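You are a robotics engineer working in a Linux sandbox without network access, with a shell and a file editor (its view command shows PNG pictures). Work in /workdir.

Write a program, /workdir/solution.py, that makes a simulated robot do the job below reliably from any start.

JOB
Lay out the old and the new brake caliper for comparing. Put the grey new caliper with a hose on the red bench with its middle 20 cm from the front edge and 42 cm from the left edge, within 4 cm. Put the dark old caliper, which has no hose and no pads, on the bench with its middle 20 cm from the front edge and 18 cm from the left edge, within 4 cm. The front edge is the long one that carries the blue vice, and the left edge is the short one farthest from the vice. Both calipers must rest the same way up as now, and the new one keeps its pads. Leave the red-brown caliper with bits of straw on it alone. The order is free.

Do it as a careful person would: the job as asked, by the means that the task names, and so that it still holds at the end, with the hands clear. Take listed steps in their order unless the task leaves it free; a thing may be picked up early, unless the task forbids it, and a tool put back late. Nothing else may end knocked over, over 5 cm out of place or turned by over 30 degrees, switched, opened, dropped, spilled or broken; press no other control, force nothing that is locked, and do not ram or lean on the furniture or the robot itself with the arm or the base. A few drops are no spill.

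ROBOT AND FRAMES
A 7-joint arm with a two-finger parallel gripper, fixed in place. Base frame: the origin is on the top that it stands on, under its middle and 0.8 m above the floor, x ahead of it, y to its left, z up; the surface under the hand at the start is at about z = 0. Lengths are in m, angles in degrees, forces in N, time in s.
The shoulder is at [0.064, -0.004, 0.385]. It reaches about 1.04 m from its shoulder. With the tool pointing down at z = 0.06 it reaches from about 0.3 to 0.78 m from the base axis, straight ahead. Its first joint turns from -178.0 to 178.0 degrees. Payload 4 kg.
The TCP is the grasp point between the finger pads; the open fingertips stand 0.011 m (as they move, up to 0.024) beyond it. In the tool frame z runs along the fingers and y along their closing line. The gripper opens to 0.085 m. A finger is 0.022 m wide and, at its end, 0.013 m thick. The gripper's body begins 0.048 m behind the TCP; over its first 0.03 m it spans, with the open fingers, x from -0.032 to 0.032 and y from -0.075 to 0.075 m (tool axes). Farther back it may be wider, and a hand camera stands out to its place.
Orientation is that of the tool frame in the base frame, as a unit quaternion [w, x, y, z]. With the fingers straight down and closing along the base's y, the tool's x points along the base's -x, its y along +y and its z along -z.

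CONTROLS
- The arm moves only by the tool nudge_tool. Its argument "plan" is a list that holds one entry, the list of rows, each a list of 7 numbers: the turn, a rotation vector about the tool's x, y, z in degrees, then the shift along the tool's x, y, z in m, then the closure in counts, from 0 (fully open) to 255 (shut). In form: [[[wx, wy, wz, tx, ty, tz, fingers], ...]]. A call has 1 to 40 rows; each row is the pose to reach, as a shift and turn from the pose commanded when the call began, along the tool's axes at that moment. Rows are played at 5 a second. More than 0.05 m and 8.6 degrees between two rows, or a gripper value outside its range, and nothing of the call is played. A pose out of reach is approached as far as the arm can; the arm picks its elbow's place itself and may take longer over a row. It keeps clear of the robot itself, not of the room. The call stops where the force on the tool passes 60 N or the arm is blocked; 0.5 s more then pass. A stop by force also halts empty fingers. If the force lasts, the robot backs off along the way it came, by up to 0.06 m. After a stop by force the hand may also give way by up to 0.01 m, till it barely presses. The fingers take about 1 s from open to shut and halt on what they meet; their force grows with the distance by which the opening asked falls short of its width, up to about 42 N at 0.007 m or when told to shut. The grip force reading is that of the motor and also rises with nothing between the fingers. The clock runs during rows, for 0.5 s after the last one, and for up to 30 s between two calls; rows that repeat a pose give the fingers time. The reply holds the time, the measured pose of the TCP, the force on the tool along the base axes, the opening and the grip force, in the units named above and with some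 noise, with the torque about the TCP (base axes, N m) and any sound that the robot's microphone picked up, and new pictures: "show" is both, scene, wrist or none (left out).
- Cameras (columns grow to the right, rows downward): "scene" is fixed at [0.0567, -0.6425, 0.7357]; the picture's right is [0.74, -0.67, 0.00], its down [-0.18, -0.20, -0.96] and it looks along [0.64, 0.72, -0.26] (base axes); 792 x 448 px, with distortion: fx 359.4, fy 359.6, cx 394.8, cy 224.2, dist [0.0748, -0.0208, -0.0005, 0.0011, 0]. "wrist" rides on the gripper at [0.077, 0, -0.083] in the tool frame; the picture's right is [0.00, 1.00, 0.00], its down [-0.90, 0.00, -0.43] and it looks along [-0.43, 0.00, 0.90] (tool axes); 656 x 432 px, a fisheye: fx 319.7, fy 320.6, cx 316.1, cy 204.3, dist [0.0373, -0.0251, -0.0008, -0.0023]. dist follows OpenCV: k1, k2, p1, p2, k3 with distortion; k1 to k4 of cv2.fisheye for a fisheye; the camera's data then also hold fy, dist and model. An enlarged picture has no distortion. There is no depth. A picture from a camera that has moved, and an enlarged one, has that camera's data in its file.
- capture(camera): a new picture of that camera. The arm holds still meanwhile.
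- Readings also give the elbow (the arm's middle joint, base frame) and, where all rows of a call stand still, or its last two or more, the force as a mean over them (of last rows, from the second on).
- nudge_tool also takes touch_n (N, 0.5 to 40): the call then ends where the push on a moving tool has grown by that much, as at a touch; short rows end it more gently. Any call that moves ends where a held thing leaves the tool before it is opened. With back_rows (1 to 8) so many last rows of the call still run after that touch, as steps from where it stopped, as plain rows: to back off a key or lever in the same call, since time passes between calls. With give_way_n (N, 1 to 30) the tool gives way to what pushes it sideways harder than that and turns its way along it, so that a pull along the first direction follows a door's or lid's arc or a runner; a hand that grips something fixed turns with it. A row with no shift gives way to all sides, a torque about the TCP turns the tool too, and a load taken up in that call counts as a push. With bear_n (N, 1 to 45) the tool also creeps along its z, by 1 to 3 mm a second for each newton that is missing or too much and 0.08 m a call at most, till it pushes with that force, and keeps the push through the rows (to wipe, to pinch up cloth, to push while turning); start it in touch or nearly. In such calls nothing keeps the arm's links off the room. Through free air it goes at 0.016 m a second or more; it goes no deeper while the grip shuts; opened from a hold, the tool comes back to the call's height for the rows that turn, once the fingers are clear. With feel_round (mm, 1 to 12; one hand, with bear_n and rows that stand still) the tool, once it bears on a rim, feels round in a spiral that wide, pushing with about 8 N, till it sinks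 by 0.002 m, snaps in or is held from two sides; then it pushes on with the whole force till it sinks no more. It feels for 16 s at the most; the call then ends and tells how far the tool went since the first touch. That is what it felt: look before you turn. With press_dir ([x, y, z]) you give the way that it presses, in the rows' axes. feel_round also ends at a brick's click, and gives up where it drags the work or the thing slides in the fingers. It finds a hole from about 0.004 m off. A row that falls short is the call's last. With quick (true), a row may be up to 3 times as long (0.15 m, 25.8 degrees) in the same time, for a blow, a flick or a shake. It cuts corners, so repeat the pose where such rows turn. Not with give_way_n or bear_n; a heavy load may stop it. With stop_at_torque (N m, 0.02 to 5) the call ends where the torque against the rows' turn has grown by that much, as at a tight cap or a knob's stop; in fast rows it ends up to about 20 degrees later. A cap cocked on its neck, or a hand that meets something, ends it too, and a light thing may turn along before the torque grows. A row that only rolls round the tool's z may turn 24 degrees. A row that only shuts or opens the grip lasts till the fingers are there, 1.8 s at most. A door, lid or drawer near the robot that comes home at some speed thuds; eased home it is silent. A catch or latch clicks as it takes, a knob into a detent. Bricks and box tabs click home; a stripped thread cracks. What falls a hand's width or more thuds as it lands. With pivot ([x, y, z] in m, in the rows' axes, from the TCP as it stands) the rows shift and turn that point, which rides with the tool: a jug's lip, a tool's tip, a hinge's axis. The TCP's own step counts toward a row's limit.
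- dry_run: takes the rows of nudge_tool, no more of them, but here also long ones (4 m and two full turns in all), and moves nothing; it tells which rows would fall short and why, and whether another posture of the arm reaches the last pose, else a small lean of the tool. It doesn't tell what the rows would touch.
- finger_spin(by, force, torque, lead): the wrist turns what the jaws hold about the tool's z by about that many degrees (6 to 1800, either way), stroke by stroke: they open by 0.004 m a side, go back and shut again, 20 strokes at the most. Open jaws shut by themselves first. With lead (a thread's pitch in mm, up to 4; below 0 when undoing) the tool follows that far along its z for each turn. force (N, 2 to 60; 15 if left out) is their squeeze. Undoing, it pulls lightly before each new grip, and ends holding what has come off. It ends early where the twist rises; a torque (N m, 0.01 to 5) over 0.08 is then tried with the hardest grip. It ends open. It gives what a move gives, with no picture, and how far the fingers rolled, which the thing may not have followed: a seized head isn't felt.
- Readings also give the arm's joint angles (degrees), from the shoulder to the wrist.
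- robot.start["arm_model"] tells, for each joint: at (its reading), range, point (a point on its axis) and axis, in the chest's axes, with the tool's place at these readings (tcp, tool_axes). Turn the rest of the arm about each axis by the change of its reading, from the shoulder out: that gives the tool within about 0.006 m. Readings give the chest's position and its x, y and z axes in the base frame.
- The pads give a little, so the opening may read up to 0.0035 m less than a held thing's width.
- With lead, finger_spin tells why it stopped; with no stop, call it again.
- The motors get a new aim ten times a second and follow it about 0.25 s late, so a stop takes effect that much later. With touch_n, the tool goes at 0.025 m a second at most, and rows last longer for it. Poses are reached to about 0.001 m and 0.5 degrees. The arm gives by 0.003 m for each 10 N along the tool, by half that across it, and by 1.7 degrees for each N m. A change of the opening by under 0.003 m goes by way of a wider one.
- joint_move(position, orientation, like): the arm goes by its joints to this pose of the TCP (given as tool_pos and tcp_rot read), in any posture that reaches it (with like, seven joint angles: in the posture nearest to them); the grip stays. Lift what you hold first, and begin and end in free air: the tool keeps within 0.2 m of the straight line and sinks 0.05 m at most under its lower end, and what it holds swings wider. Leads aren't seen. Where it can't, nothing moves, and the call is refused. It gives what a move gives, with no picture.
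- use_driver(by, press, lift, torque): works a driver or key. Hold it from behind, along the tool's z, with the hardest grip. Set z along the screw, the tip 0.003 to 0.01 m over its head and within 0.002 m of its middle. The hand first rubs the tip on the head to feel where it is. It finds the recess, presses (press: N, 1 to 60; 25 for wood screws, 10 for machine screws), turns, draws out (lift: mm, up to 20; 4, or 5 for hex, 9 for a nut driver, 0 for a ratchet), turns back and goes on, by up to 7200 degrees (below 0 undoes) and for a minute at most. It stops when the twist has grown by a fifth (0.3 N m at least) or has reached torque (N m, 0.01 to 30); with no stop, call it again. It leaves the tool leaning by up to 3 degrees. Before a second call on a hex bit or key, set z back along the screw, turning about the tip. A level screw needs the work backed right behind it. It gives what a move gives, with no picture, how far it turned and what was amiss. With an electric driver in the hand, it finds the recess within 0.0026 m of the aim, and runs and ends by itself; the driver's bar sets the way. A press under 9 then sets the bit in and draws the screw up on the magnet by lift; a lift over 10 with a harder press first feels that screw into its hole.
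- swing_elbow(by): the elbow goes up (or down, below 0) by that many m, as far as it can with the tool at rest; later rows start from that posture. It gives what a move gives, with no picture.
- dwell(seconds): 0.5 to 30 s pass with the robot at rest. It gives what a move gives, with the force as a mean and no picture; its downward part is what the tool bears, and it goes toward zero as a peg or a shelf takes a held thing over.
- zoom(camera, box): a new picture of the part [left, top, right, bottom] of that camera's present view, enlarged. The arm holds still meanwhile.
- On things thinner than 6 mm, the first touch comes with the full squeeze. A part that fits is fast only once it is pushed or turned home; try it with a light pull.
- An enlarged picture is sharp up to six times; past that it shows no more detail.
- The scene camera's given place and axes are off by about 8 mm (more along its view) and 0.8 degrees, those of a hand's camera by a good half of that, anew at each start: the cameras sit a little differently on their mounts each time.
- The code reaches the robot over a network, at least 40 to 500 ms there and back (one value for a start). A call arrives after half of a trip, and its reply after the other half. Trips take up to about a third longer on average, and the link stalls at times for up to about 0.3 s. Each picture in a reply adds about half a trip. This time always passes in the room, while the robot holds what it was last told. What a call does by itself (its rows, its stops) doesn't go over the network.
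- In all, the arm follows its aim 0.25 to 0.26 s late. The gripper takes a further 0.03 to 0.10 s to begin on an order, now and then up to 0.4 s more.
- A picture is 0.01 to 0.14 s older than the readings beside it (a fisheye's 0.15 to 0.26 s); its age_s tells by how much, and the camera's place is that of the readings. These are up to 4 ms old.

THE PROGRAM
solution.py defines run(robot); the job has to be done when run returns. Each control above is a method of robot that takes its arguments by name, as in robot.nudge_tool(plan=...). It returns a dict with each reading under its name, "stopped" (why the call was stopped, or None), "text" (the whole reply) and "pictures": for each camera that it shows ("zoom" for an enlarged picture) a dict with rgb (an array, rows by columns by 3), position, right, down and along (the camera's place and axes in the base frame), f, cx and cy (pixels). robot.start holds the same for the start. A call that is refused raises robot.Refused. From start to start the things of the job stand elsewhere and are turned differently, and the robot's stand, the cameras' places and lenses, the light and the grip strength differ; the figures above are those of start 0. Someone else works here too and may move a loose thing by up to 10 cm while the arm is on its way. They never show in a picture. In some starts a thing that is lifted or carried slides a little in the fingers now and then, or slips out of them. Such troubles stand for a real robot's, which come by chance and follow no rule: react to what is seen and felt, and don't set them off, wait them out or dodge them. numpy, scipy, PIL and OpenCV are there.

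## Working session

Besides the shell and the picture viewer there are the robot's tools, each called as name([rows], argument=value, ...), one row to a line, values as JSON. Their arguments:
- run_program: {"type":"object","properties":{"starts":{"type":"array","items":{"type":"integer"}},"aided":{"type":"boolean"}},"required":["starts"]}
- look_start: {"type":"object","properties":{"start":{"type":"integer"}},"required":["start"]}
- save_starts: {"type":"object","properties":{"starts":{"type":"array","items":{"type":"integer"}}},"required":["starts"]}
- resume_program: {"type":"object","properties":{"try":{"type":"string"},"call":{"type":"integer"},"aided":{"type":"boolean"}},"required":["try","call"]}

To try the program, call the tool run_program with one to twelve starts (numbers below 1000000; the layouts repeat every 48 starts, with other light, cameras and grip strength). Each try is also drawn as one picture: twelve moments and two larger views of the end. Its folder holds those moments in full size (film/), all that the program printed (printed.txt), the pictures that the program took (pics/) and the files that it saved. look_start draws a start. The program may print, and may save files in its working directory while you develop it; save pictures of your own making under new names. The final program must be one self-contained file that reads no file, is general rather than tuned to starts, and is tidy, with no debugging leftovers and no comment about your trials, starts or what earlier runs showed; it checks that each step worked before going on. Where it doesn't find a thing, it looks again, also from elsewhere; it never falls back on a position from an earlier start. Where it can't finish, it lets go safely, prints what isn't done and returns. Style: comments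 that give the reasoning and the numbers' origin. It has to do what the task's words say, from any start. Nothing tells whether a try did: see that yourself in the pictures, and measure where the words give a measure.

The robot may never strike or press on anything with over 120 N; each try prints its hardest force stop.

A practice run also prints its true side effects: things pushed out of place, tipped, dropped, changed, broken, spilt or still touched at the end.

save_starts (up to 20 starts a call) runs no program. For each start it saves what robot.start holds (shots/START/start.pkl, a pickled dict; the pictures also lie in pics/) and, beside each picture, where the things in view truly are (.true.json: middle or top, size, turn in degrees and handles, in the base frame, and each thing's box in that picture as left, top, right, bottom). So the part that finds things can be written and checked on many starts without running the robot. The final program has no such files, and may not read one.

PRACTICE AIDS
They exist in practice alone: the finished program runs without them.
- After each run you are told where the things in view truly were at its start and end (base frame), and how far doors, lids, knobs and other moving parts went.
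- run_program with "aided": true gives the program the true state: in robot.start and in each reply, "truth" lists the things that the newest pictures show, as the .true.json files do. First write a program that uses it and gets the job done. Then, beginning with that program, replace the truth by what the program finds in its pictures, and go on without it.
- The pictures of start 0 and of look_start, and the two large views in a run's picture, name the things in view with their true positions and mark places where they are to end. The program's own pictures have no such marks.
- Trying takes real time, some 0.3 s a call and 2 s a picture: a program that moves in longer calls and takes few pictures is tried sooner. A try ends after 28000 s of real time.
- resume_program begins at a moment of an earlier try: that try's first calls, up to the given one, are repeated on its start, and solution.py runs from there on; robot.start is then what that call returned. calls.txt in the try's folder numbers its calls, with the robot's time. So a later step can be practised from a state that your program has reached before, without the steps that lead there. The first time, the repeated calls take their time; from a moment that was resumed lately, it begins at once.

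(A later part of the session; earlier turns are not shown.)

View /workdir/view/a.png

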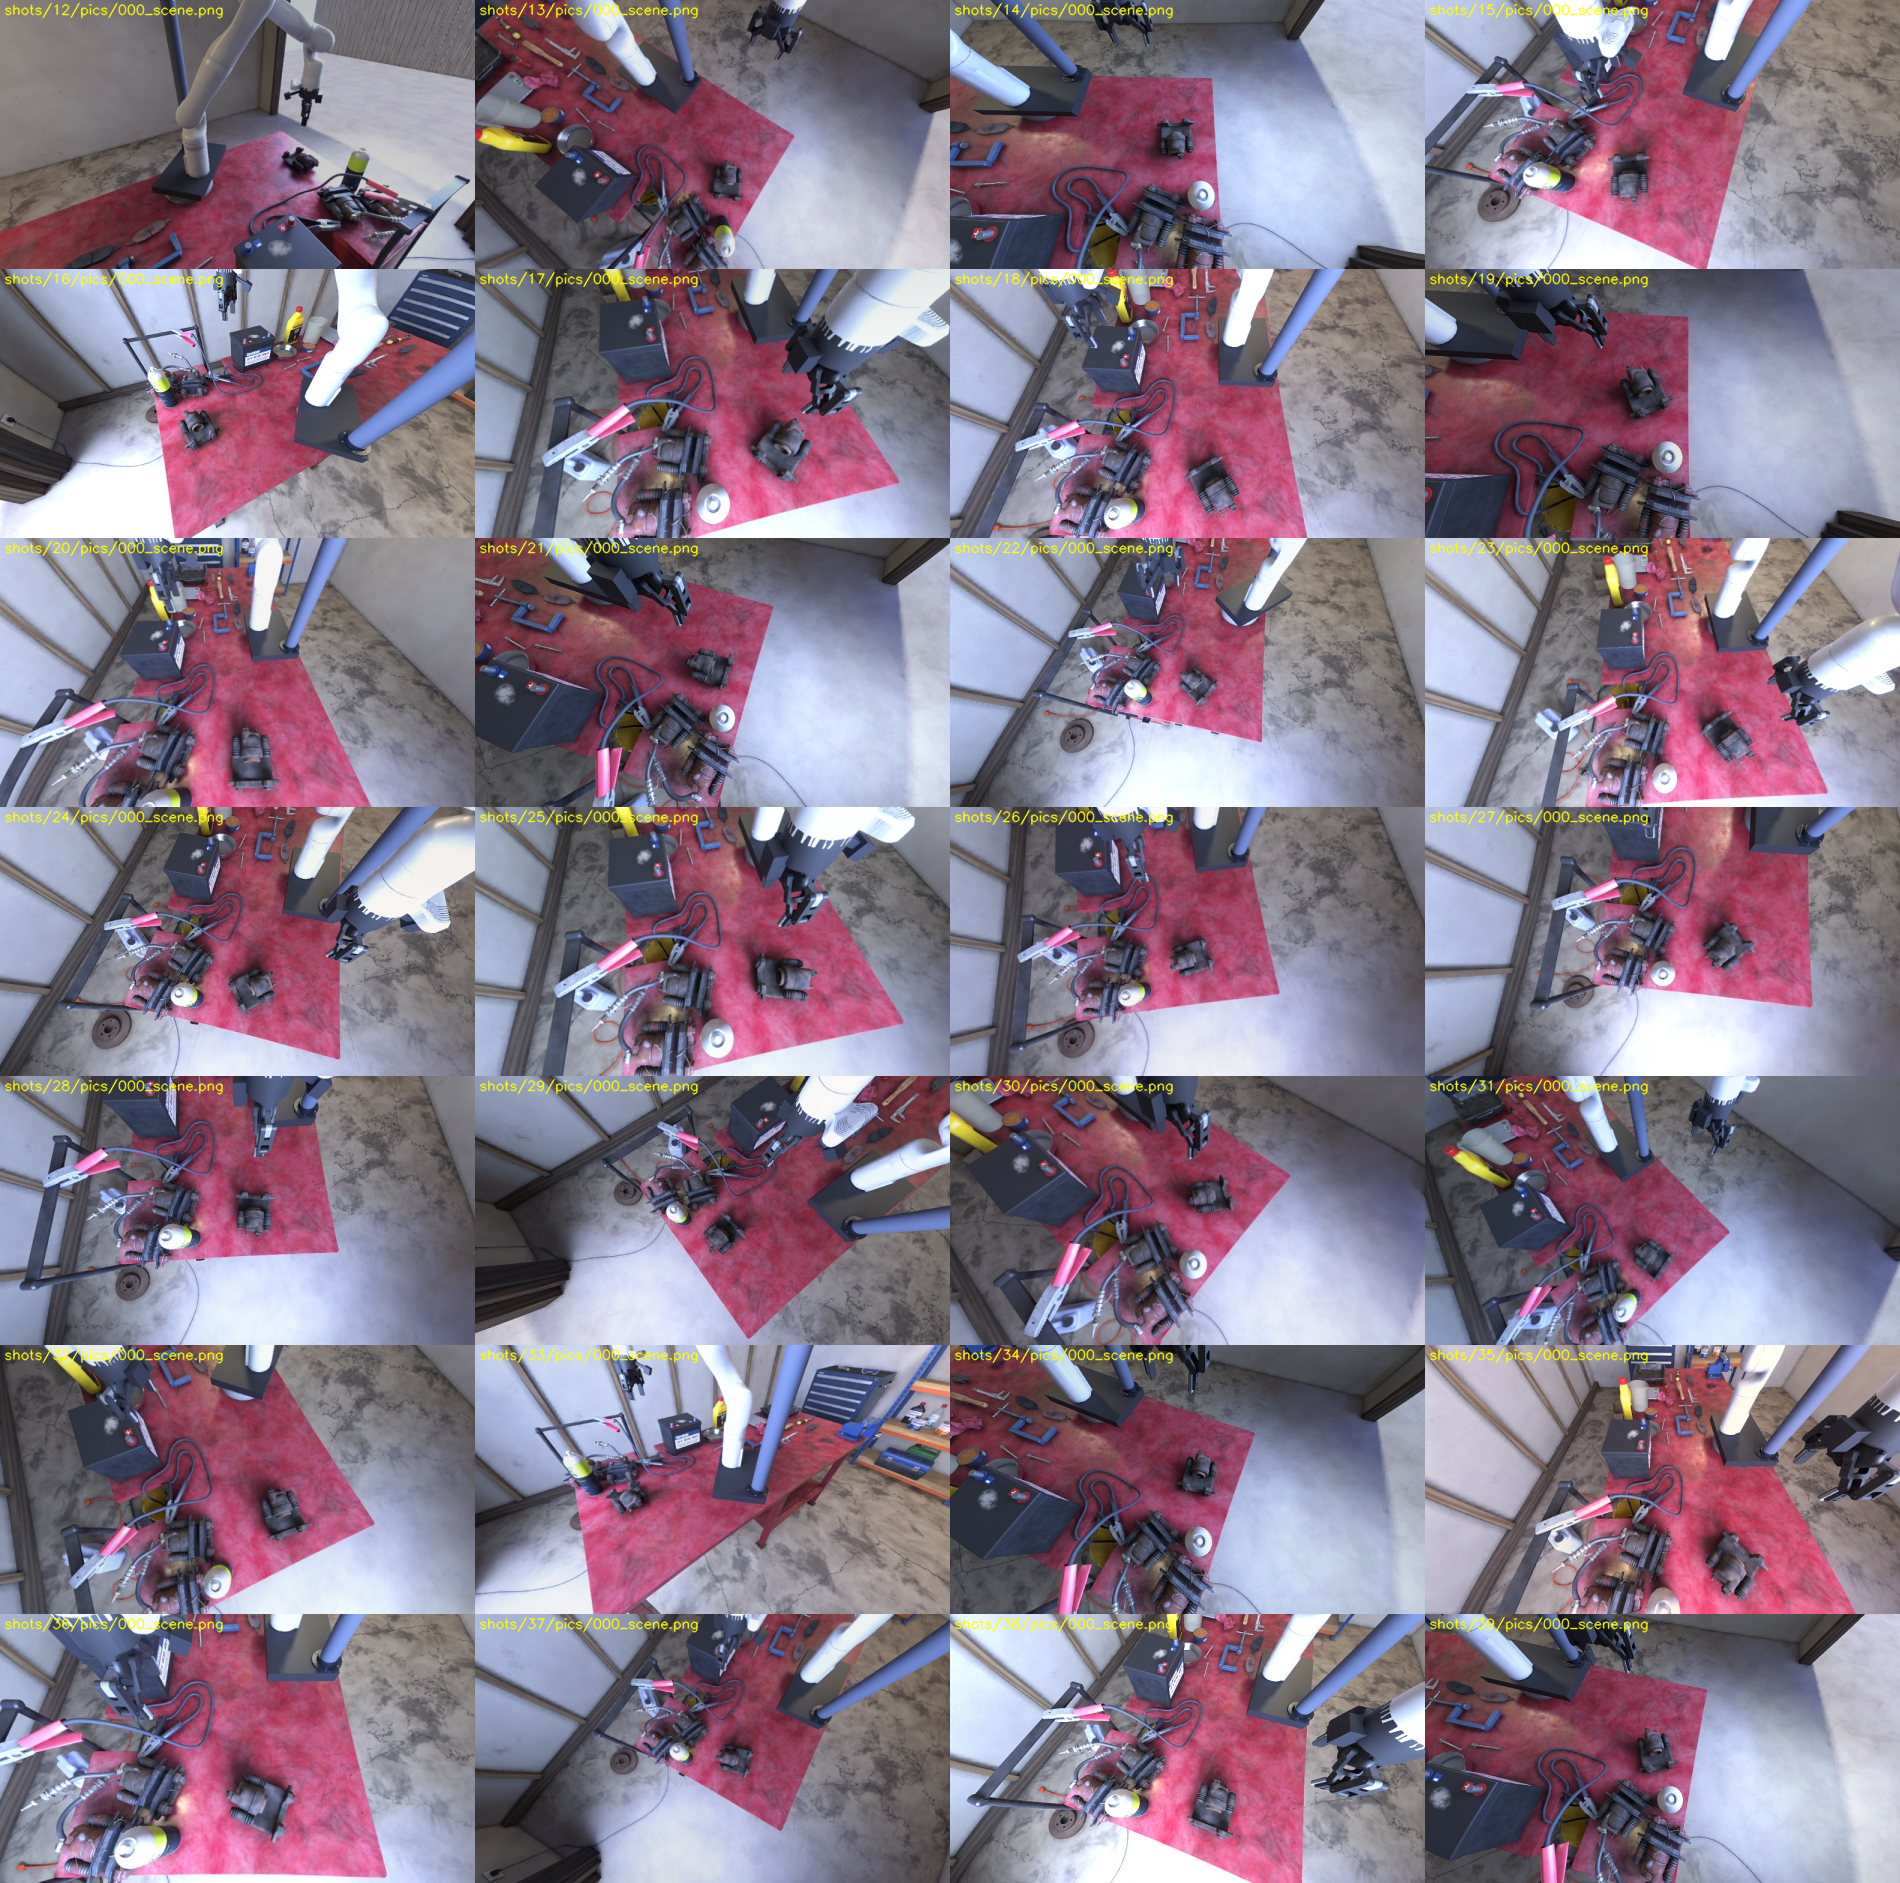

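```bash
cd /workdir; cat > dev/tab2.py <<'E'
import json,pickle,numpy as np,collections
S=collections.defaultdict(list)
for i in range(40):
    T={}
    for c in('scene','wrist'):
        for t in json.load(open(f'shots/{i}/pics/000_{c}.true.json'))['things']:
            T[t['name']]=t
    for n,t in T.items():
        t=dict(t);t.pop('box',None);t.pop('name');S[n].append((i,t))
for n,l in S.items():
    print(n,len(l))
    for x in l[:3]: print('   ',x)
E
python3 dev/tab2.py
python3 - <<'E'
import cv2
a=cv2.imread('/workdir/shots/6/pics/000_scene.png')[150:448,0:480]
b=cv2.imread('/workdir/shots/2/pics/000_scene.png')[150:448,100:580]
import numpy as np
cv2.imwrite('/workdir/view/a.png',cv2.resize(np.vstack([a,b]),None,fx=2.6,fy=2.6,interpolation=cv2.INTER_CUBIC))
E
```

```text
grey-brown brake caliper 40
    (0, {'centre': [0.699, 0.056, 0.036], 'size': [0.151, 0.166, 0.073], 'yaw': -155.0, 'tilt': 0, 'foot_top_z': [0.0, 0.073]})
    (1, {'centre': [0.455, 0.534, 0.036], 'size': [0.151, 0.166, 0.073], 'yaw': -111.0, 'tilt': 0, 'foot_top_z': [0.0, 0.073]})
    (2, {'centre': [0.454, 0.534, 0.036], 'size': [0.151, 0.166, 0.073], 'yaw': -110.0, 'tilt': 0, 'foot_top_z': [0.0, 0.073]})
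old dirty brake caliper 40
    (0, {'centre': [0.492, 0.306, 0.036], 'size': [0.151, 0.166, 0.073], 'yaw': 94.0, 'tilt': 0, 'foot_top_z': [0.0, 0.073]})
    (1, {'centre': [0.15, 0.581, 0.036], 'size': [0.151, 0.166, 0.073], 'yaw': 124.0, 'tilt': 0, 'foot_top_z': [0.0, 0.073]})
    (2, {'centre': [0.243, 0.597, 0.036], 'size': [0.151, 0.166, 0.073], 'yaw': -87.0, 'tilt': 0, 'foot_top_z': [0.0, 0.073]})
old dirty brake caliper bleed screw 23
    (0, {'centre': [0.42, 0.323, 0.039], 'handles': [[0.418, 0.323, 0.039]], 'moves': 'turns', 'axis': [-1.0, -0.07, 0.0], 'pivot': [0.422, 0.323, 0.039], 'now': 0.0, 'shut_open': [0.0, 90.0]})
    (1, {'centre': [0.078, 0.56, 0.039], 'handles': [[0.077, 0.559, 0.039]], 'moves': 'turns', 'axis': [-0.83, -0.56, 0.0], 'pivot': [0.08, 0.561, 0.039], 'now': 0.0, 'shut_open': [0.0, 90.0]})
    (2, {'centre': [0.315, 0.579, 0.039], 'handles': [[0.317, 0.579, 0.039]], 'moves': 'turns', 'axis': [1.0, 0.06, 0.0], 'pivot': [0.313, 0.579, 0.039], 'now': 0.0, 'shut_open': [0.0, 90.0]})
old dirty brake caliper right sleeve 8
    (0, {'centre': [0.464, 0.353, 0.035], 'moves': 'slides', 'axis': [-1.0, -0.07, 0.0], 'now': 0.0, 'shut_open': [0.0, 0.058]})
    (14, {'centre': [0.221, 0.543, 0.035], 'moves': 'slides', 'axis': [1.0, 0.09, 0.0], 'now': 0.0, 'shut_open': [0.0, 0.058]})
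    (15, {'centre': [0.217, 0.623, 0.035], 'moves': 'slides', 'axis': [-0.44, 0.9, 0.0], 'now': 0.0, 'shut_open': [0.0, 0.058]})
old dirty brake caliper piston 24
    (0, {'centre': [0.493, 0.306, 0.037], 'moves': 'slides', 'axis': [1.0, 0.07, 0.0], 'now': 0.0084, 'shut_open': [0.0, 0.016]})
    (2, {'centre': [0.242, 0.597, 0.037], 'moves': 'slides', 'axis': [-1.0, -0.06, 0.0], 'now': 0.0084, 'shut_open': [0.0, 0.016]})
    (3, {'centre': [0.136, 0.588, 0.037], 'moves': 'slides', 'axis': [-0.38, -0.93, 0.0], 'now': 0.0084, 'shut_open': [0.0, 0.016]})
old dirty brake caliper left sleeve 9
    (0, {'centre': [0.471, 0.255, 0.035], 'moves': 'slides', 'axis': [-1.0, -0.07, 0.0], 'now': 0.0, 'shut_open': [0.0, 0.058]})
    (3, {'centre': [0.101, 0.63, 0.035], 'moves': 'slides', 'axis': [0.38, 0.93, 0.0], 'now': 0.0, 'shut_open': [0.0, 0.058]})
    (15, {'centre': [0.129, 0.58, 0.035], 'moves': 'slides', 'axis': [-0.44, 0.9, 0.0], 'now': 0.0, 'shut_open': [0.0, 0.058]})
red workbench top 37
    (1, {'top': [0.23, -0.15, 0.0], 'size': [1.72, 0.72], 'yaw': -90.0})
    (2, {'top': [0.23, -0.15, 0.0], 'size': [1.72, 0.72], 'yaw': -90.0})
    (3, {'top': [0.23, -0.15, 0.0], 'size': [1.72, 0.72], 'yaw': -90.0})
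spray button 23
    (2, {'centre': [0.391, 0.673, 0.214], 'handles': [[0.391, 0.673, 0.221]], 'moves': 'slides', 'axis': [0.0, 0.0, -1.0], 'now': -0.0, 'shut_open': [0.0, 0.003]})
    (4, {'centre': [0.391, 0.673, 0.214], 'handles': [[0.391, 0.673, 0.221]], 'moves': 'slides', 'axis': [0.0, 0.0, -1.0], 'now': -0.0, 'shut_open': [0.0, 0.003]})
    (5, {'centre': [0.391, 0.623, 0.214], 'handles': [[0.391, 0.623, 0.221]], 'moves': 'slides', 'axis': [0.0, 0.0, -1.0], 'now': -0.0, 'shut_open': [0.0, 0.003]})
brake cleaner can 17
    (2, {'centre': [0.391, 0.673, 0.103], 'size': [0.066, 0.066, 0.206], 'yaw': -160.0, 'tilt': 0, 'foot_top_z': [0.0, 0.206]})
    (3, {'centre': [0.391, 0.673, 0.103], 'size': [0.066, 0.066, 0.206], 'yaw': -160.0, 'tilt': 0, 'foot_top_z': [0.0, 0.206]})
    (4, {'centre': [0.391, 0.673, 0.103], 'size': [0.066, 0.066, 0.206], 'yaw': -160.0, 'tilt': 0, 'foot_top_z': [0.0, 0.206]})
clean new outer brake pad 24
    (2, {'centre': [0.392, 0.557, 0.041], 'size': [0.16, 0.043, 0.048], 'yaw': -110.0, 'tilt': 0, 'foot_top_z': [0.017, 0.066]})
    (3, {'centre': [0.392, 0.557, 0.041], 'size': [0.16, 0.043, 0.048], 'yaw': -110.0, 'tilt': 0, 'foot_top_z': [0.017, 0.066]})
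    (4, {'centre': [0.392, 0.557, 0.041], 'size': [0.16, 0.043, 0.048], 'yaw': -111.0, 'tilt': 0, 'foot_top_z': [0.017, 0.066]})
clean new inner brake pad 27
    (2, {'centre': [0.436, 0.541, 0.041], 'size': [0.16, 0.016, 0.048], 'yaw': -110.0, 'tilt': 0, 'foot_top_z': [0.017, 0.066]})
    (3, {'centre': [0.436, 0.541, 0.041], 'size': [0.16, 0.016, 0.048], 'yaw': -110.0, 'tilt': 0, 'foot_top_z': [0.017, 0.066]})
    (4, {'centre': [0.437, 0.541, 0.041], 'size': [0.16, 0.016, 0.048], 'yaw': -111.0, 'tilt': 0, 'foot_top_z': [0.017, 0.066]})
red charger clamp 22
    (3, {'centre': [0.593, 0.502, 0.235], 'size': [0.162, 0.024, 0.044], 'yaw': 25.0, 'tilt': 0, 'foot_top_z': [0.213, 0.257]})
    (4, {'centre': [0.593, 0.502, 0.235], 'size': [0.162, 0.024, 0.044], 'yaw': 25.0, 'tilt': 0, 'foot_top_z': [0.213, 0.257]})
    (5, {'centre': [0.593, 0.452, 0.235], 'size': [0.162, 0.024, 0.044], 'yaw': 25.0, 'tilt': 0, 'foot_top_z': [0.213, 0.257]})
red clamp lever 21
    (3, {'centre': [0.59, 0.501, 0.208], 'handles': [[0.543, 0.479, 0.198]], 'moves': 'turns', 'axis': [-0.43, 0.9, 0.0], 'pivot': [0.611, 0.511, 0.222], 'now': 5.7, 'shut_open': [0.0, 24.0]})
    (4, {'centre': [0.59, 0.501, 0.208], 'handles': [[0.543, 0.478, 0.198]], 'moves': 'turns', 'axis': [-0.43, 0.9, 0.0], 'pivot': [0.611, 0.51, 0.222], 'now': 5.7, 'shut_open': [0.0, 24.0]})
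    (5, {'centre': [0.59, 0.451, 0.208], 'handles': [[0.543, 0.429, 0.198]], 'moves': 'turns', 'axis': [-0.43, 0.9, 0.0], 'pivot': [0.611, 0.461, 0.222], 'now': 5.7, 'shut_open': [0.0, 24.0]})
black charger clamp 26
    (3, {'centre': [0.447, 0.396, 0.012], 'size': [0.162, 0.024, 0.044], 'yaw': 56.0, 'tilt': 90, 'foot_top_z': [0.0, 0.024]})
    (4, {'centre': [0.447, 0.396, 0.012], 'size': [0.162, 0.024, 0.044], 'yaw': 56.0, 'tilt': 90, 'foot_top_z': [0.0, 0.024]})
    (5, {'centre': [0.447, 0.346, 0.012], 'size': [0.162, 0.024, 0.044], 'yaw': 56.0, 'tilt': 90, 'foot_top_z': [0.0, 0.024]})
hose fitting 24
    (3, {'centre': [0.522, 0.506, 0.061], 'moves': 'turns', 'axis': [0.61, 0.48, 0.63], 'pivot': [0.517, 0.503, 0.056], 'now': 0.0, 'shut_open': [0.0, 10.0]})
    (4, {'centre': [0.522, 0.506, 0.061], 'moves': 'turns', 'axis': [0.61, 0.48, 0.63], 'pivot': [0.517, 0.502, 0.056], 'now': 0.0, 'shut_open': [0.0, 10.0]})
    (5, {'centre': [0.522, 0.456, 0.061], 'moves': 'turns', 'axis': [0.61, 0.48, 0.63], 'pivot': [0.517, 0.453, 0.056], 'now': 0.0, 'shut_open': [0.0, 10.0]})
brake hose 24
    (3, {'centre': [0.555, 0.523, 0.088], 'moves': 'turns', 'axis': [0.23, -0.97, 0.0], 'pivot': [0.548, 0.522, 0.084], 'now': 0.1, 'shut_open': [0.0, 50.0]})
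    (4, {'centre': [0.555, 0.523, 0.088], 'moves': 'turns', 'axis': [0.23, -0.97, 0.0], 'pivot': [0.548, 0.522, 0.084], 'now': 0.1, 'shut_open': [0.0, 50.0]})
    (5, {'centre': [0.555, 0.473, 0.088], 'moves': 'turns', 'axis': [0.23, -0.97, 0.0], 'pivot': [0.548, 0.472, 0.084], 'now': 0.1, 'shut_open': [0.0, 50.0]})
black clamp lever 19
    (6, {'centre': [0.47, 0.329, 0.012], 'handles': [[0.454, 0.278, 0.012]], 'moves': 'turns', 'axis': [0.0, 0.0, -1.0], 'pivot': [0.468, 0.355, 0.012], 'now': -0.0, 'shut_open': [0.0, 24.0]})
    (8, {'centre': [-0.1, -0.565, 0.012], 'handles': [[-0.125, -0.517, 0.012]], 'moves': 'turns', 'axis': [0.0, 0.0, -1.0], 'pivot': [-0.08, -0.582, 0.012], 'now': -0.0, 'shut_open': [0.0, 24.0]})
    (11, {'centre': [0.47, 0.379, 0.012], 'handles': [[0.454, 0.328, 0.012]], 'moves': 'turns', 'axis': [0.0, 0.0, -1.0], 'pivot': [0.468, 0.405, 0.012], 'now': -0.0, 'shut_open': [0.0, 24.0]})
red clamp lead 15
    (6, {'centre': [0.439, 0.284, -0.009], 'corners': [[0.536, 0.234, 0.008], [0.523, 0.421, 0.249], [0.33, 0.376, 0.037], [0.322, 0.129, 0.004]], 'top_z': 0.252})
    (8, {'centre': [-0.11, -0.511, -0.009], 'corners': [[-0.214, -0.545, 0.008], [-0.072, -0.668, 0.249], [0.033, -0.5, 0.037], [-0.137, -0.318, 0.004]], 'top_z': 0.252})
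    (11, {'centre': [0.439, 0.334, -0.009], 'corners': [[0.537, 0.284, 0.008], [0.523, 0.471, 0.249], [0.33, 0.426, 0.037], [0.322, 0.178, 0.004]], 'top_z': 0.252})
car battery 9
    (6, {'centre': [0.535, 0.085, 0.096], 'size': [0.21, 0.175, 0.192], 'yaw': -90.0, 'tilt': 0, 'foot_top_z': [0.0, 0.192]})
    (11, {'centre': [0.535, 0.135, 0.096], 'size': [0.21, 0.175, 0.192], 'yaw': -90.0, 'tilt': 0, 'foot_top_z': [0.0, 0.192]})
    (16, {'centre': [0.438, -0.318, 0.096], 'size': [0.21, 0.175, 0.192], 'yaw': -135.0, 'tilt': 0, 'foot_top_z': [0.0, 0.192]})
black clamp lead 3
    (11, {'centre': [0.444, 0.313, -0.089], 'corners': [[0.515, 0.392, -0.301], [0.515, 0.42, -0.3], [0.336, 0.248, 0.004], [0.359, 0.217, 0.004]], 'top_z': 0.013})
    (20, {'centre': [0.444, 0.313, -0.089], 'corners': [[0.515, 0.392, -0.301], [0.515, 0.42, -0.3], [0.336, 0.248, 0.004], [0.359, 0.217, 0.004]], 'top_z': 0.013})
    (32, {'centre': [-0.092, -0.535, -0.089], 'corners': [[-0.087, -0.641, -0.301], [-0.067, -0.661, -0.3], [-0.063, -0.413, 0.004], [-0.101, -0.407, 0.004]], 'top_z': 0.013})
grey-brown brake caliper right sleeve 1
    (12, {'centre': [0.629, -0.022, 0.035], 'moves': 'slides', 'axis': [0.41, -0.91, 0.0], 'now': 0.0, 'shut_open': [0.0, 0.058]})
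grassy new outer brake pad 1
    (12, {'centre': [0.786, 0.123, 0.041], 'size': [0.16, 0.043, 0.048], 'yaw': -146.0, 'tilt': 0, 'foot_top_z': [0.017, 0.066]})
caliper guide pin 2
    (20, {'centre': [0.36, -0.049, 0.007], 'size': [0.098, 0.015, 0.013], 'yaw': -84.0, 'tilt': 0, 'foot_top_z': [0.0, 0.013]})
    (32, {'centre': [-0.289, -0.22, 0.007], 'size': [0.098, 0.015, 0.013], 'yaw': 141.0, 'tilt': 0, 'foot_top_z': [0.0, 0.013]})
steel parts dish 1
    (20, {'centre': [0.48, -0.09, 0.021], 'size': [0.15, 0.146, 0.042], 'yaw': -90.0, 'tilt': 0, 'foot_top_z': [0.0, 0.042]})
```

View /workdir/view/a.png

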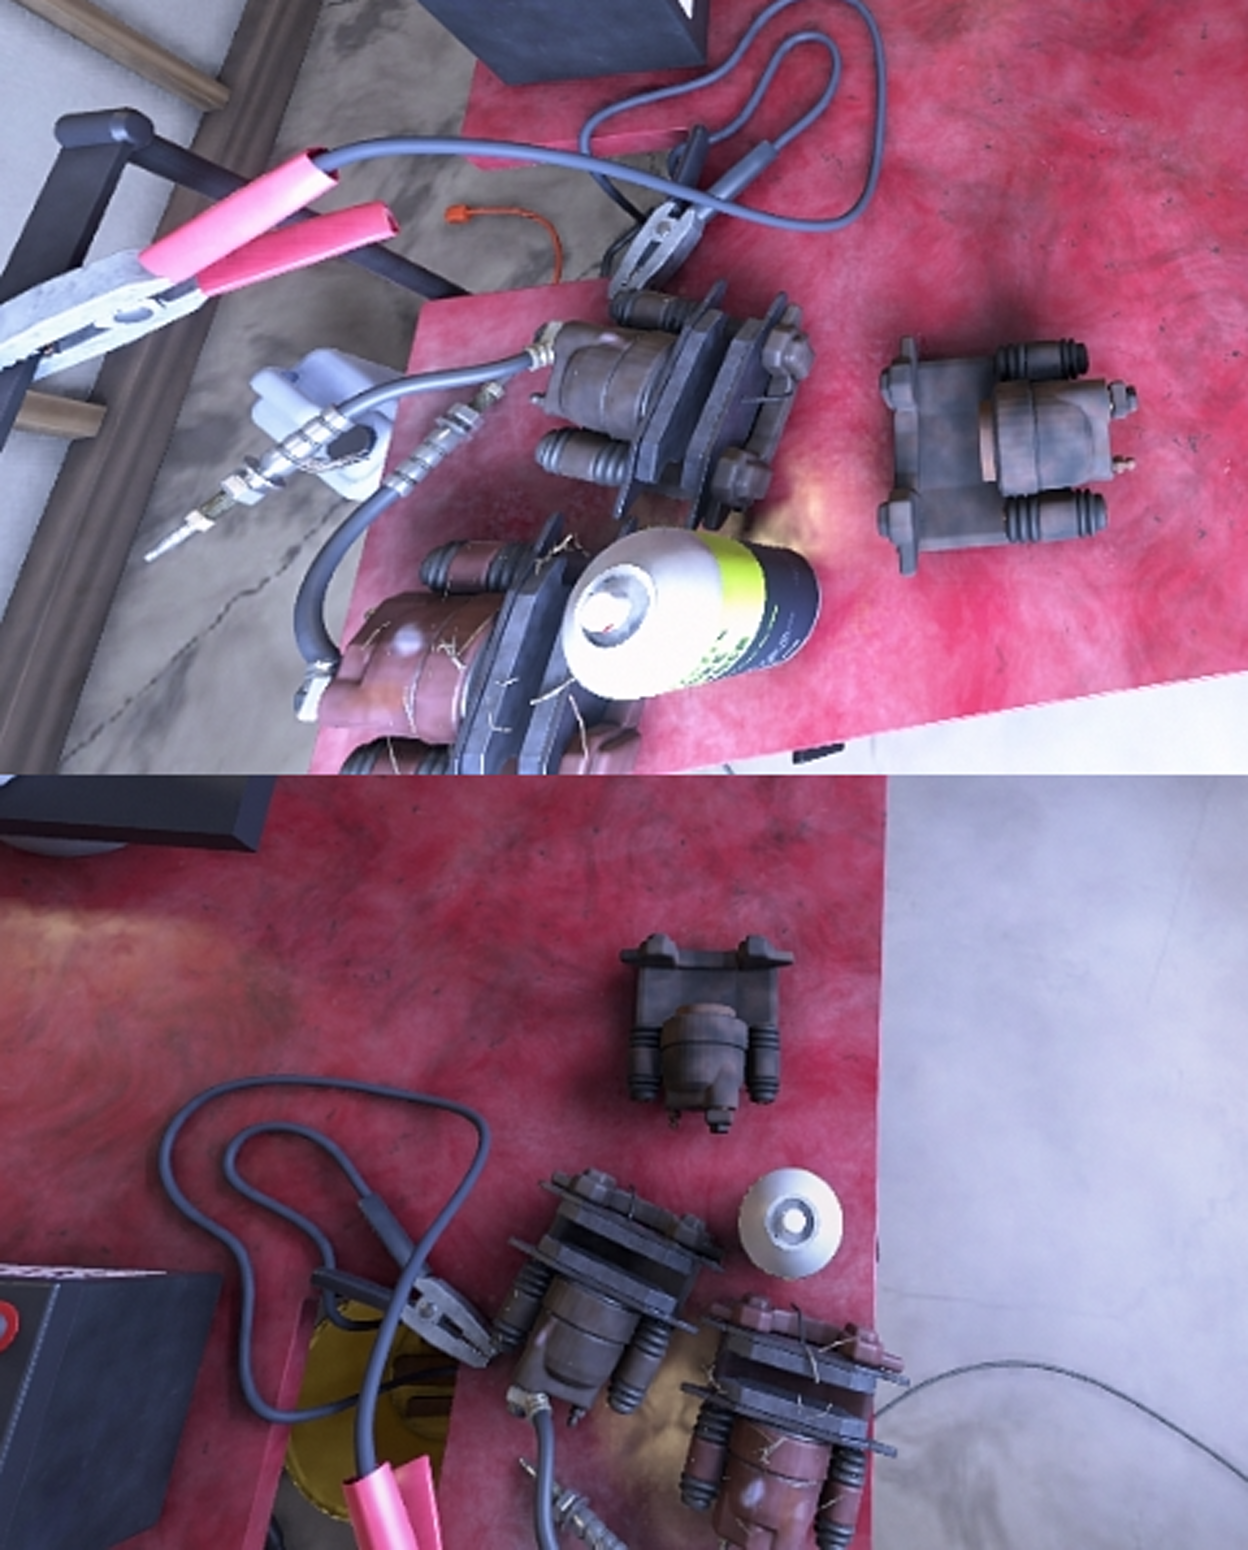

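```bash
cd /workdir; cat > dev/lib0.py <<'E'
import numpy as np, cv2, pickle
from scipy.spatial.transform import Rotation as Rot
def quat_R(q): return Rot.from_quat([q[1],q[2],q[3],q[0]]).as_matrix()
def R_quat(R):
    q=Rot.from_matrix(R).as_quat(); return [float(q[3]),float(q[0]),float(q[1]),float(q[2])]
def Rz(d): return Rot.from_euler('z',d,degrees=True).as_matrix()
def Ry(d): return Rot.from_euler('y',d,degrees=True).as_matrix()
def down(psi,tilt=0): return Rz(psi)@np.diag([-1.,1,-1])@Ry(tilt)
CAM=np.array([0.077,0,-0.083])
class Arm:
    def __init__(s,robot):
        s.r=robot; s.last=robot.start; s.sync(); s.grip=0; s.log=[]
    def sync(s):
        s.p=np.array(s.last['tool_pos'],float); s.R=quat_R(s.last['tcp_rot'])
    def rows(s,p,R,step=0.04,ang=8.0,grip=None):
        d=s.R.T@(np.array(p)-s.p); w=Rot.from_matrix(s.R.T@R).as_rotvec(degrees=True)
        n=int(max(1,np.ceil(np.linalg.norm(d)/step),np.ceil(np.linalg.norm(w)/ang)))
        g=s.grip if grip is None else grip
        return [[*map(float,w*k/n),*map(float,d*k/n),g] for k in range(1,n+1)]
    def go(s,p,R=None,step=0.04,ang=8.0,grip=None,hold=0,**kw):
        R=s.R if R is None else R
        if grip is not None: s.grip=grip
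        rows=s.rows(p,R,step,ang)
        if len(rows)+hold>40:
            w=Rot.from_matrix(s.R.T@R).as_rotvec()
            r=s.go((s.p+np.array(p))/2,s.R@Rot.from_rotvec(w/2).as_matrix(),step,ang,**kw)
            if r['stopped']: return r
            return s.go(p,R,step,ang,hold=hold,**kw)
        rows+= [rows[-1]]*hold
        s.last=s.r.nudge_tool(plan=[rows],**kw)
        if s.last['stopped']:
            print('STOP',s.last['stopped']); s.sync()
        else:
            s.p=np.array(p,float); s.R=R
        return s.last
    def say(s,t=''):
        l=s.last; R=quat_R(l['tcp_rot'])
        print(t,'t',l['time'],'pos',l['tool_pos'],'err',np.round(np.array(l['tool_pos'])-s.p,4),'rot',np.round(Rot.from_matrix(s.R.T@R).as_rotvec(degrees=True),1),'F',l['ft_force'],'T',l['ft_torque'],'w',l['width'],'g',l['gripper_force'],'q',l['joint angles'])
    def look_at(s,target,psi,off,dist):
        # camera axis is off degrees from the vertical
        R=down(psi,25.5-off); al=R@np.array([-0.43,0,0.903])
        return np.array(target)-dist*al-R@CAM,R
def project(c,P):
    d=np.asarray(P,float)-c['position']; x=d@c['right'];y=d@c['down'];z=d@c['along']
    k=c.get('dist'); fy=c.get('fy',c['f'])
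    if c.get('model')=='fisheye':
        r=np.hypot(x,y)+1e-12; t=np.arctan2(r,z); t2=t*t
        s=t*(1+t2*(k[0]+t2*(k[1]+t2*(k[2]+t2*k[3]))))/r; a,b=x*s,y*s
    else:
        a,b=x/z,y/z
        if k is not None:
            r2=a*a+b*b; s=1+r2*(k[0]+r2*(k[1]+r2*k[4]))
            a,b=a*s+2*k[2]*a*b+k[3]*(r2+2*a*a),b*s+k[2]*(r2+2*b*b)+2*k[3]*a*b
    return np.stack([c['cx']+c['f']*a,c['cy']+fy*b],-1)
def truth(rep):
    return {t['name']:t for t in rep.get('truth',[])}
E
cat > dev/exp1.py <<'E'
def run(robot):
    a=Arm(robot); T=truth(robot.start); print(T.keys())
    old=np.array(T['old dirty brake caliper']['centre']); new=np.array(T['grey-brown brake caliper']['centre'])
    out=[]
    def shot(tag,target,half=0.125):
        r=robot.capture(camera='wrist'); c=r['pictures']['wrist']
        u=project(c,target); d=np.linalg.norm(target-c['position']); h=c['f']*half/d
        box=[max(0,u[0]-h*1.3),max(0,u[1]-h*.9),min(655,u[0]+h*1.3),min(431,u[1]+h*.9)]
        z=robot.zoom(camera='wrist',box=[int(b) for b in box])
        if not out: print(z['text']); print({k:(v if k!='rgb' else v.shape) for k,v in z['pictures']['zoom'].items()})
        out.append(dict(tag=tag,wide=c,zoom=z['pictures']['zoom'],truth=r.get('truth'),tool=(r['tool_pos'],r['tcp_rot']),box=box))
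        a.say(tag)
    a.say('start')
    for tag,t,psi,off,dist in [('o0',old,0,0,.42),('o1',old,-20,20,.36),('o2',old,0,45,.33),('o3',old,0,70,.30),('o4',old,-45,65,.30),('o5',old,-90,70,.30),('o6',old,-90,45,.33),('o7',old,-90,15,.38),('n0',new,-90,0,.46),('n1',new,-45,15,.46),('n2',new,-20,35,.46),('n3',new,0,20,.46)]:
        p,R=a.look_at(t,psi,off,dist)
        if off>40: p=p+R@np.array([-0.0,0,0])
        a.go(p,R); shot(tag,t)
    z=robot.zoom(camera='scene',box=[0,0,792,448]); out.append(dict(tag='scene',zoom=z['pictures']['zoom']))
    pickle.dump(out,open('shots.pkl','wb'))
E
cat dev/lib0.py dev/exp1.py > solution.py
python3 - <<'E'
exec(open('/workdir/dev/lib0.py').read())
old=np.array([0.243,0.597,0.036]);new=np.array([.454,.534,.036])
for tag,t,psi,off,dist in [('o0',old,0,0,.42),('o1',old,-20,20,.36),('o2',old,0,45,.33),('o3',old,0,70,.30),('o4',old,-45,65,.30),('o5',old,-90,70,.30),('o6',old,-90,45,.33),('o7',old,-90,15,.38),('n0',new,-90,0,.46),('n1',new,-45,15,.46),('n2',new,-20,35,.46),('n3',new,0,20,.46)]:
    p,R=Arm.look_at(None,t,psi,off,dist); print(tag,p.round(3),R[:,2].round(2),(R@np.array([-0.43,0,0.903])).round(2),(p+R@CAM).round(3),np.linalg.norm(p-0.31*R[:,2]-[0.03,0.05,0.385]).round(3))
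E
```

```text
o0 [0.277 0.597 0.348] [-0.43  0.   -0.9 ] [-0.  0. -1.] [0.243 0.597 0.456] 0.709
o1 [0.192 0.616 0.284] [-0.09  0.03 -1.  ] [ 0.32 -0.12 -0.94] [0.127 0.639 0.374] 0.623
o2 [0.11  0.597 0.217] [ 0.33  0.   -0.94] [ 0.71  0.   -0.71] [0.01  0.597 0.27 ] 0.561
o3 [0.074 0.597 0.134] [ 0.7   0.   -0.71] [ 0.94  0.   -0.34] [-0.039  0.597  0.139] 0.575
o4 [0.13  0.71  0.148] [ 0.45 -0.45 -0.77] [ 0.64 -0.64 -0.42] [0.051 0.789 0.163] 0.8
o5 [0.243 0.766 0.134] [ 0.   -0.7  -0.71] [ 0.   -0.94 -0.34] [0.243 0.879 0.139] 0.958
o6 [0.243 0.73  0.217] [ 0.   -0.33 -0.94] [ 0.   -0.71 -0.71] [0.243 0.83  0.27 ] 0.821
o7 [0.243 0.635 0.308] [-0.    0.18 -0.98] [ 0.   -0.26 -0.97] [0.243 0.695 0.403] 0.613
n0 [0.454 0.5   0.388] [-0.    0.43 -0.9 ] [-0.  0. -1.] [0.454 0.534 0.496] 0.6
n1 [0.413 0.575 0.385] [-0.13  0.13 -0.98] [ 0.18 -0.18 -0.97] [0.37  0.618 0.48 ] 0.712
n2 [0.29  0.594 0.344] [ 0.16 -0.06 -0.99] [ 0.54 -0.2  -0.82] [0.206 0.624 0.413] 0.656
n3 [0.366 0.534 0.378] [-0.1  0.  -1. ] [ 0.34  0.   -0.94] [0.297 0.534 0.468] 0.677
```

```bash
cd /workdir; python3 - <<'E'
s=open('dev/exp1.py').read()
s=s.replace("('o4',old,-45,65,.30),('o5',old,-90,70,.30),('o6',old,-90,45,.33),","('o4',old,45,70,.30),('o5',old,50,45,.33),('o6',old,-30,45,.33),")
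open('dev/exp1.py','w').write(s)
E
cat dev/lib0.py dev/exp1.py > solution.py
```

```text
(no output)
```

run_program(starts=[2], aided=true)

```text
start 2: the program crashed; ended at 2 s after 3 calls; force stops 0; side effects: none; picture: runs/004_start2/film.png
truly, at the start (base frame, m): grey-brown brake caliper middle [0.454, 0.534, 0.036], turned -110.0 degrees; red workbench top top [0.23, -0.15, 0.0], turned -90.0 degrees; old dirty brake caliper middle [0.243, 0.597, 0.036], turned -87.0 degrees; spray button middle [0.391, 0.673, 0.214], slid to -0.0 (shut 0.0, open 0.003); old dirty brake caliper piston middle [0.242, 0.597, 0.037], slid to 0.0084 (shut 0.0, open 0.016); old dirty brake caliper bleed screw middle [0.315, 0.579, 0.039], turned to 0.0 degrees (shut 0.0, open 90.0); brake cleaner can middle [0.391, 0.673, 0.103], turned -160.0 degrees; clean new outer brake pad middle [0.392, 0.557, 0.041], turned -110.0 degrees; clean new inner brake pad middle [0.436, 0.541, 0.041], turned -110.0 degrees
truly, at the end (base frame, m): grey-brown brake caliper middle [0.454, 0.534, 0.036], turned -110.0 degrees; red workbench top top [0.23, -0.15, 0.0], turned -90.0 degrees; old dirty brake caliper middle [0.243, 0.597, 0.036], turned -87.0 degrees; spray button middle [0.391, 0.673, 0.214], slid to -0.0 (shut 0.0, open 0.003); brake cleaner can middle [0.391, 0.673, 0.103], turned -160.0 degrees; old dirty brake caliper bleed screw middle [0.315, 0.579, 0.039], turned to 0.0 degrees (shut 0.0, open 90.0); old dirty brake caliper piston middle [0.242, 0.597, 0.037], slid to 0.0084 (shut 0.0, open 0.016); old dirty brake caliper right sleeve middle [0.271, 0.55, 0.035], slid to 0.0 (shut 0.0, open 0.058); old dirty brake caliper left sleeve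 middle [0.265, 0.648, 0.035], slid to 0.0 (shut 0.0, open 0.058); clean new outer brake pad middle [0.392, 0.557, 0.041], turned -110.0 degrees; clean new inner brake pad middle [0.436, 0.541, 0.041], turned -110.0 degrees; grassy new outer brake pad middle [0.469, 0.693, 0.041], turned -101.0 degrees; brake hose middle [0.542, 0.52, 0.08], turned to -0.0 degrees (shut 0.0, open 50.0); brake hose middle [0.531, 0.514, 0.071], turned to 0.1 degrees (shut 0.0, open 50.0); brake hose middle [0.555, 0.523, 0.088], turned to 0.1 degrees (shut 0.0, open 50.0); hose fitting middle [0.522, 0.506, 0.061], turned to 0.0 degrees (shut 0.0, open 10.0)
truly, parts that move: spray button slides from 0 (shut) to 3 (open) mm: -0 at the start, -0 to -0 on the way, -0 at the end; old dirty brake caliper piston slides from 0 (shut) to 16 (open) mm: 8.4 at the start, 8.4 to 8.4 on the way, 8.4 at the end; old dirty brake caliper bleed screw turns from 0 (shut) to 90 (open) degrees: 0 at the start, 0 to 0 on the way, 0 at the end; red clamp lever turns from 0 (shut) to 24 (open) degrees: 5.7 at the start, 5.7 to 5.7 on the way, 5.7 at the end; brake hose turns from 0 (shut) to 50 (open) degrees: -0 at the start, -0 to -0 on the way, -0 at the end; brake hose turns from 0 (shut) to 50 (open) degrees: 0.1 at the start, 0.1 to 0.1 on the way, 0.1 at the end; brake hose turns from 0 (shut) to 50 (open) degrees: 0.1 at the start, 0.1 to 0.1 on the way, 0.1 at the end; hose fitting turns from 0 (shut) to 10 (open) degrees: 0 at the start, 0 to 0 on the way, 0 at the end
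dict_keys(['grey-brown brake caliper', 'red workbench top', 'old dirty brake caliper', 'spray button', 'old dirty brake caliper piston', 'old dirty brake caliper bleed screw', 'brake cleaner can', 'clean new outer brake pad', 'clean new inner brake pad'])
start t 0.0 pos [0.1259, 0.4874, 0.3567] err [0. 0. 0.] rot [0. 0. 0.] F [0.2, 0.1, 0.7] T [0.0, 0.01, 0.0] w 0.0854 g 0.1 q [82.7, 27.1, 0.8, 80.2, -0.4, 72.7, 98.2]
2.45 times; it has an f, cx and cy of its own
{'position': array([0.2414, 0.5961, 0.4537]), 'right': array([ 0.002 ,  1.    , -0.0013]), 'down': array([ 1.e+00, -2.e-03,  7.e-04]), 'along': array([ 7.0e-04, -1.3e-03, -1.0e+00]), 'f': 784.7, 'cx': 326.6, 'cy': 325.9, 'age_s': 0.226, 'rgb': (656, 656, 3)}
Traceback (most recent call last):
  File "solution.py", line 73, in run
    a.go(p,R); shot(tag,t)
               ~~~~^^^^^^^
  File "solution.py", line 67, in shot
    out.append(dict(tag=tag,wide=c,zoom=z['pictures']['zoom'],truth=r.get('truth'),tool=(r['tool_pos'],r['tcp_rot']),box=box))
                                                                                         ~^^^^^^^^^^^^
KeyError: 'tool_pos'
```

```bash
cd /workdir; sed -i "s/tool=(r\['tool_pos'\],r\['tcp_rot'\])/tool=(a.last['tool_pos'],a.last['tcp_rot'])/" dev/exp1.py; cat dev/lib0.py dev/exp1.py > solution.py; ls -R runs/004_start2; cat runs/004_start2/calls.txt
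```

```text
runs/004_start2:
calls.txt
film
film.png
pics
printed.txt
solution.py

runs/004_start2/film:
00_0s.png
01_0s.png
02_0s.png
03_0s.png
04_0s.png
05_0s.png
06_2s.png
07_2s.png
08_2s.png
09_2s.png
10_2s.png
11_2s.png

runs/004_start2/pics:
000_scene.json
000_scene.png
000_wrist.json
000_wrist.png
002_wrist.json
002_wrist.png
003_zoom.json
003_zoom.png
1 2.1 s nudge_tool
2 2.1 s capture
3 2.2 s zoom
```

run_program(starts=[2], aided=true)

```text
start 2: the program ran to its end; ended at 28 s after 37 calls; force stops 0; side effects: none; picture: runs/005_start2/film.png
truly, at the start (base frame, m): grey-brown brake caliper middle [0.454, 0.534, 0.036], turned -110.0 degrees; red workbench top top [0.23, -0.15, 0.0], turned -90.0 degrees; old dirty brake caliper middle [0.243, 0.597, 0.036], turned -87.0 degrees; spray button middle [0.391, 0.673, 0.214], slid to -0.0 (shut 0.0, open 0.003); old dirty brake caliper piston middle [0.242, 0.597, 0.037], slid to 0.0084 (shut 0.0, open 0.016); old dirty brake caliper bleed screw middle [0.315, 0.579, 0.039], turned to 0.0 degrees (shut 0.0, open 90.0); brake cleaner can middle [0.391, 0.673, 0.103], turned -160.0 degrees; clean new outer brake pad middle [0.392, 0.557, 0.041], turned -110.0 degrees; clean new inner brake pad middle [0.436, 0.541, 0.041], turned -110.0 degrees
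truly, at the end (base frame, m): grey-brown brake caliper middle [0.454, 0.534, 0.036], turned -110.0 degrees; red workbench top top [0.23, -0.15, 0.0], turned -90.0 degrees; old dirty brake caliper middle [0.243, 0.597, 0.036], turned -87.0 degrees; spray button middle [0.391, 0.673, 0.214], slid to -0.0 (shut 0.0, open 0.003); red charger clamp middle [0.593, 0.502, 0.235], turned 25.0 degrees; red clamp lever middle [0.59, 0.501, 0.208], turned to 5.7 degrees (shut 0.0, open 24.0); brake cleaner can middle [0.391, 0.673, 0.103], turned -160.0 degrees; clean new outer brake pad middle [0.392, 0.557, 0.041], turned -110.0 degrees; clean new inner brake pad middle [0.436, 0.541, 0.041], turned -110.0 degrees; brake hose middle [0.542, 0.52, 0.08], turned to -0.0 degrees (shut 0.0, open 50.0); brake hose middle [0.555, 0.523, 0.088], turned to 0.1 degrees (shut 0.0, open 50.0); old dirty brake caliper bleed screw middle [0.315, 0.579, 0.039], turned to 0.0 degrees (shut 0.0, open 90.0); brake hose middle [0.568, 0.526, 0.095], turned to -0.0 degrees (shut 0.0, open 50.0); brake hose middle [0.531, 0.514, 0.071], turned to 0.1 degrees (shut 0.0, open 50.0); brake hose middle [0.582, 0.531, 0.1], turned to 0.1 degrees (shut 0.0, open 50.0); hose fitting middle [0.522, 0.506, 0.061], turned to 0.0 degrees (shut 0.0, open 10.0)
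truly, parts that move: spray button slides from 0 (shut) to 3 (open) mm: -0 at the start, -0 to -0 on the way, -0 at the end; old dirty brake caliper piston slides from 0 (shut) to 16 (open) mm: 8.4 at the start, 8.4 to 8.4 on the way, 8.4 at the end; old dirty brake caliper bleed screw turns from 0 (shut) to 90 (open) degrees: 0 at the start, 0 to 0 on the way, 0 at the end; red clamp lever turns from 0 (shut) to 24 (open) degrees: 5.7 at the start, 5.7 to 5.7 on the way, 5.7 at the end; brake hose turns from 0 (shut) to 50 (open) degrees: -0 at the start, -0 to -0 on the way, -0 at the end; brake hose turns from 0 (shut) to 50 (open) degrees: 0.1 at the start, 0.1 to 0.1 on the way, 0.1 at the end; brake hose turns from 0 (shut) to 50 (open) degrees: 0.1 at the start, 0.1 to 0.1 on the way, 0.1 at the end; hose fitting turns from 0 (shut) to 10 (open) degrees: 0 at the start, 0 to 0 on the way, 0 at the end
,  1.0e+00, -1.5e-03]), 'down': array([ 1.0e+00, -7.0e-04, -2.5e-03]), 'along': array([-0.0025, -0.0015, -1.    ]), 'f': 787.7, 'cx': 325.4, 'cy': 323.1, 'age_s': 0.23, 'rgb': (656, 656, 3)}
o0 t 2.0 pos [0.2753, 0.5955, 0.3461] err [-0.0017 -0.0015 -0.0019] rot [0.  0.3 0. ] F [-0.7, -0.1, 0.2] T [-0.02, 0.0, -0.01] w 0.0854 g 0.0 q [58.9, 65.9, -6.6, 11.8, -18.1, 113.8, 112.1]
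o1 t 3.8 pos [0.192, 0.6152, 0.2845] err [-0.     -0.0004  0.0001] rot [ 0.  -0.1  0.1] F [0.4, 0.7, 0.3] T [0.01, 0.04, 0.0] w 0.0854 g 0.1 q [77.5, 49.2, 5.8, 53.1, -10.0, 77.7, 88.4]
o2 t 5.4 pos [0.1111, 0.5964, 0.2178] err [ 0.001  -0.0006  0.0008] rot [-0.3 -0.1  0.1] F [0.5, -0.3, -0.9] T [0.02, 0.02, -0.01] w 0.0854 g 0.1 q [101.2, 49.7, 12.7, 69.0, 11.1, 63.1, 82.0]
o3 t 7.1 pos [0.0743, 0.5969, 0.1329] err [ 0.0001 -0.0001 -0.0007] rot [ 0.  -0.   0.1] F [-0.3, 0.6, -0.8] T [0.0, -0.03, 0.01] w 0.0854 g 0.1 q [119.4, 68.1, 24.6, 62.9, 21.2, 66.9, 61.9]
o4 t 9.5 pos [0.1229, 0.4776, 0.133] err [-0.0007 -0.     -0.0006] rot [-0.1  0.1  0.2] F [-0.1, 0.3, 0.5] T [0.02, -0.01, 0.0] w 0.0854 g 0.1 q [148.5, 70.7, 66.0, 129.2, 49.0, -22.5, 55.0]
o5 t 12.2 pos [0.1579, 0.4947, 0.2161] err [ 0.0004 -0.0005 -0.0009] rot [ 0.  -0.2  0. ] F [-0.7, 0.2, 1.1] T [-0.04, -0.01, 0.03] w 0.0854 g 0.0 q [132.8, 61.8, 87.4, 110.9, 106.6, -60.4, 28.1]
o6 t 16.1 pos [0.126, 0.6635, 0.2169] err [-0.0019  0.     -0.0001] rot [-0.2 -0.2  0. ] F [0.2, -0.2, 0.3] T [0.04, 0.01, 0.01] w 0.0854 g 0.0 q [101.6, 78.9, 88.7, 20.0, 114.3, -106.4, -106.8]
o7 t 18.8 pos [0.2431, 0.6347, 0.3084] err [0.0001 0.0002 0.0009] rot [ 0.1 -0.   0. ] F [2.0, -0.3, -0.6] T [0.08, 0.1, 0.0] w 0.0854 g 0.1 q [99.9, 65.8, 89.9, 58.5, 102.8, -95.7, -130.4]
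n0 t 21.1 pos [0.4517, 0.4984, 0.3872] err [-0.0023 -0.0015 -0.0008] rot [ 0.1  0.1 -0.2] F [0.0, -0.3, -0.5] T [0.01, 0.02, -0.01] w 0.0854 g 0.0 q [78.2, 54.8, 88.2, 71.6, 98.5, -96.4, -97.7]
n1 t 23.9 pos [0.4141, 0.5745, 0.3855] err [ 0.0013 -0.0007  0.0007] rot [-0.   0.2 -0. ] F [0.3, -1.2, -0.5] T [0.01, -0.03, 0.0] w 0.0854 g 0.0 q [61.0, 62.8, 77.1, 14.5, 97.9, -112.6, -95.1]
n2 t 25.7 pos [0.2896, 0.5938, 0.3452] err [-0.0009  0.0003  0.0013] rot [-0.1 -0.2  0.2] F [-0.7, 0.2, -1.2] T [-0.01, -0.02, -0.01] w 0.0854 g 0.0 q [93.9, 64.0, 87.1, 42.3, 119.3, -103.4, -67.0]
n3 t 28.0 pos [0.3673, 0.5343, 0.3789] err [0.0017 0.0003 0.0005] rot [ 0.1 -0.2  0. ] F [0.0, 0.2, -0.1] T [0.0, 0.02, -0.01] w 0.0854 g 0.1 q [75.9, 58.7, 77.3, 37.4, 115.8, -111.7, -38.6]
```

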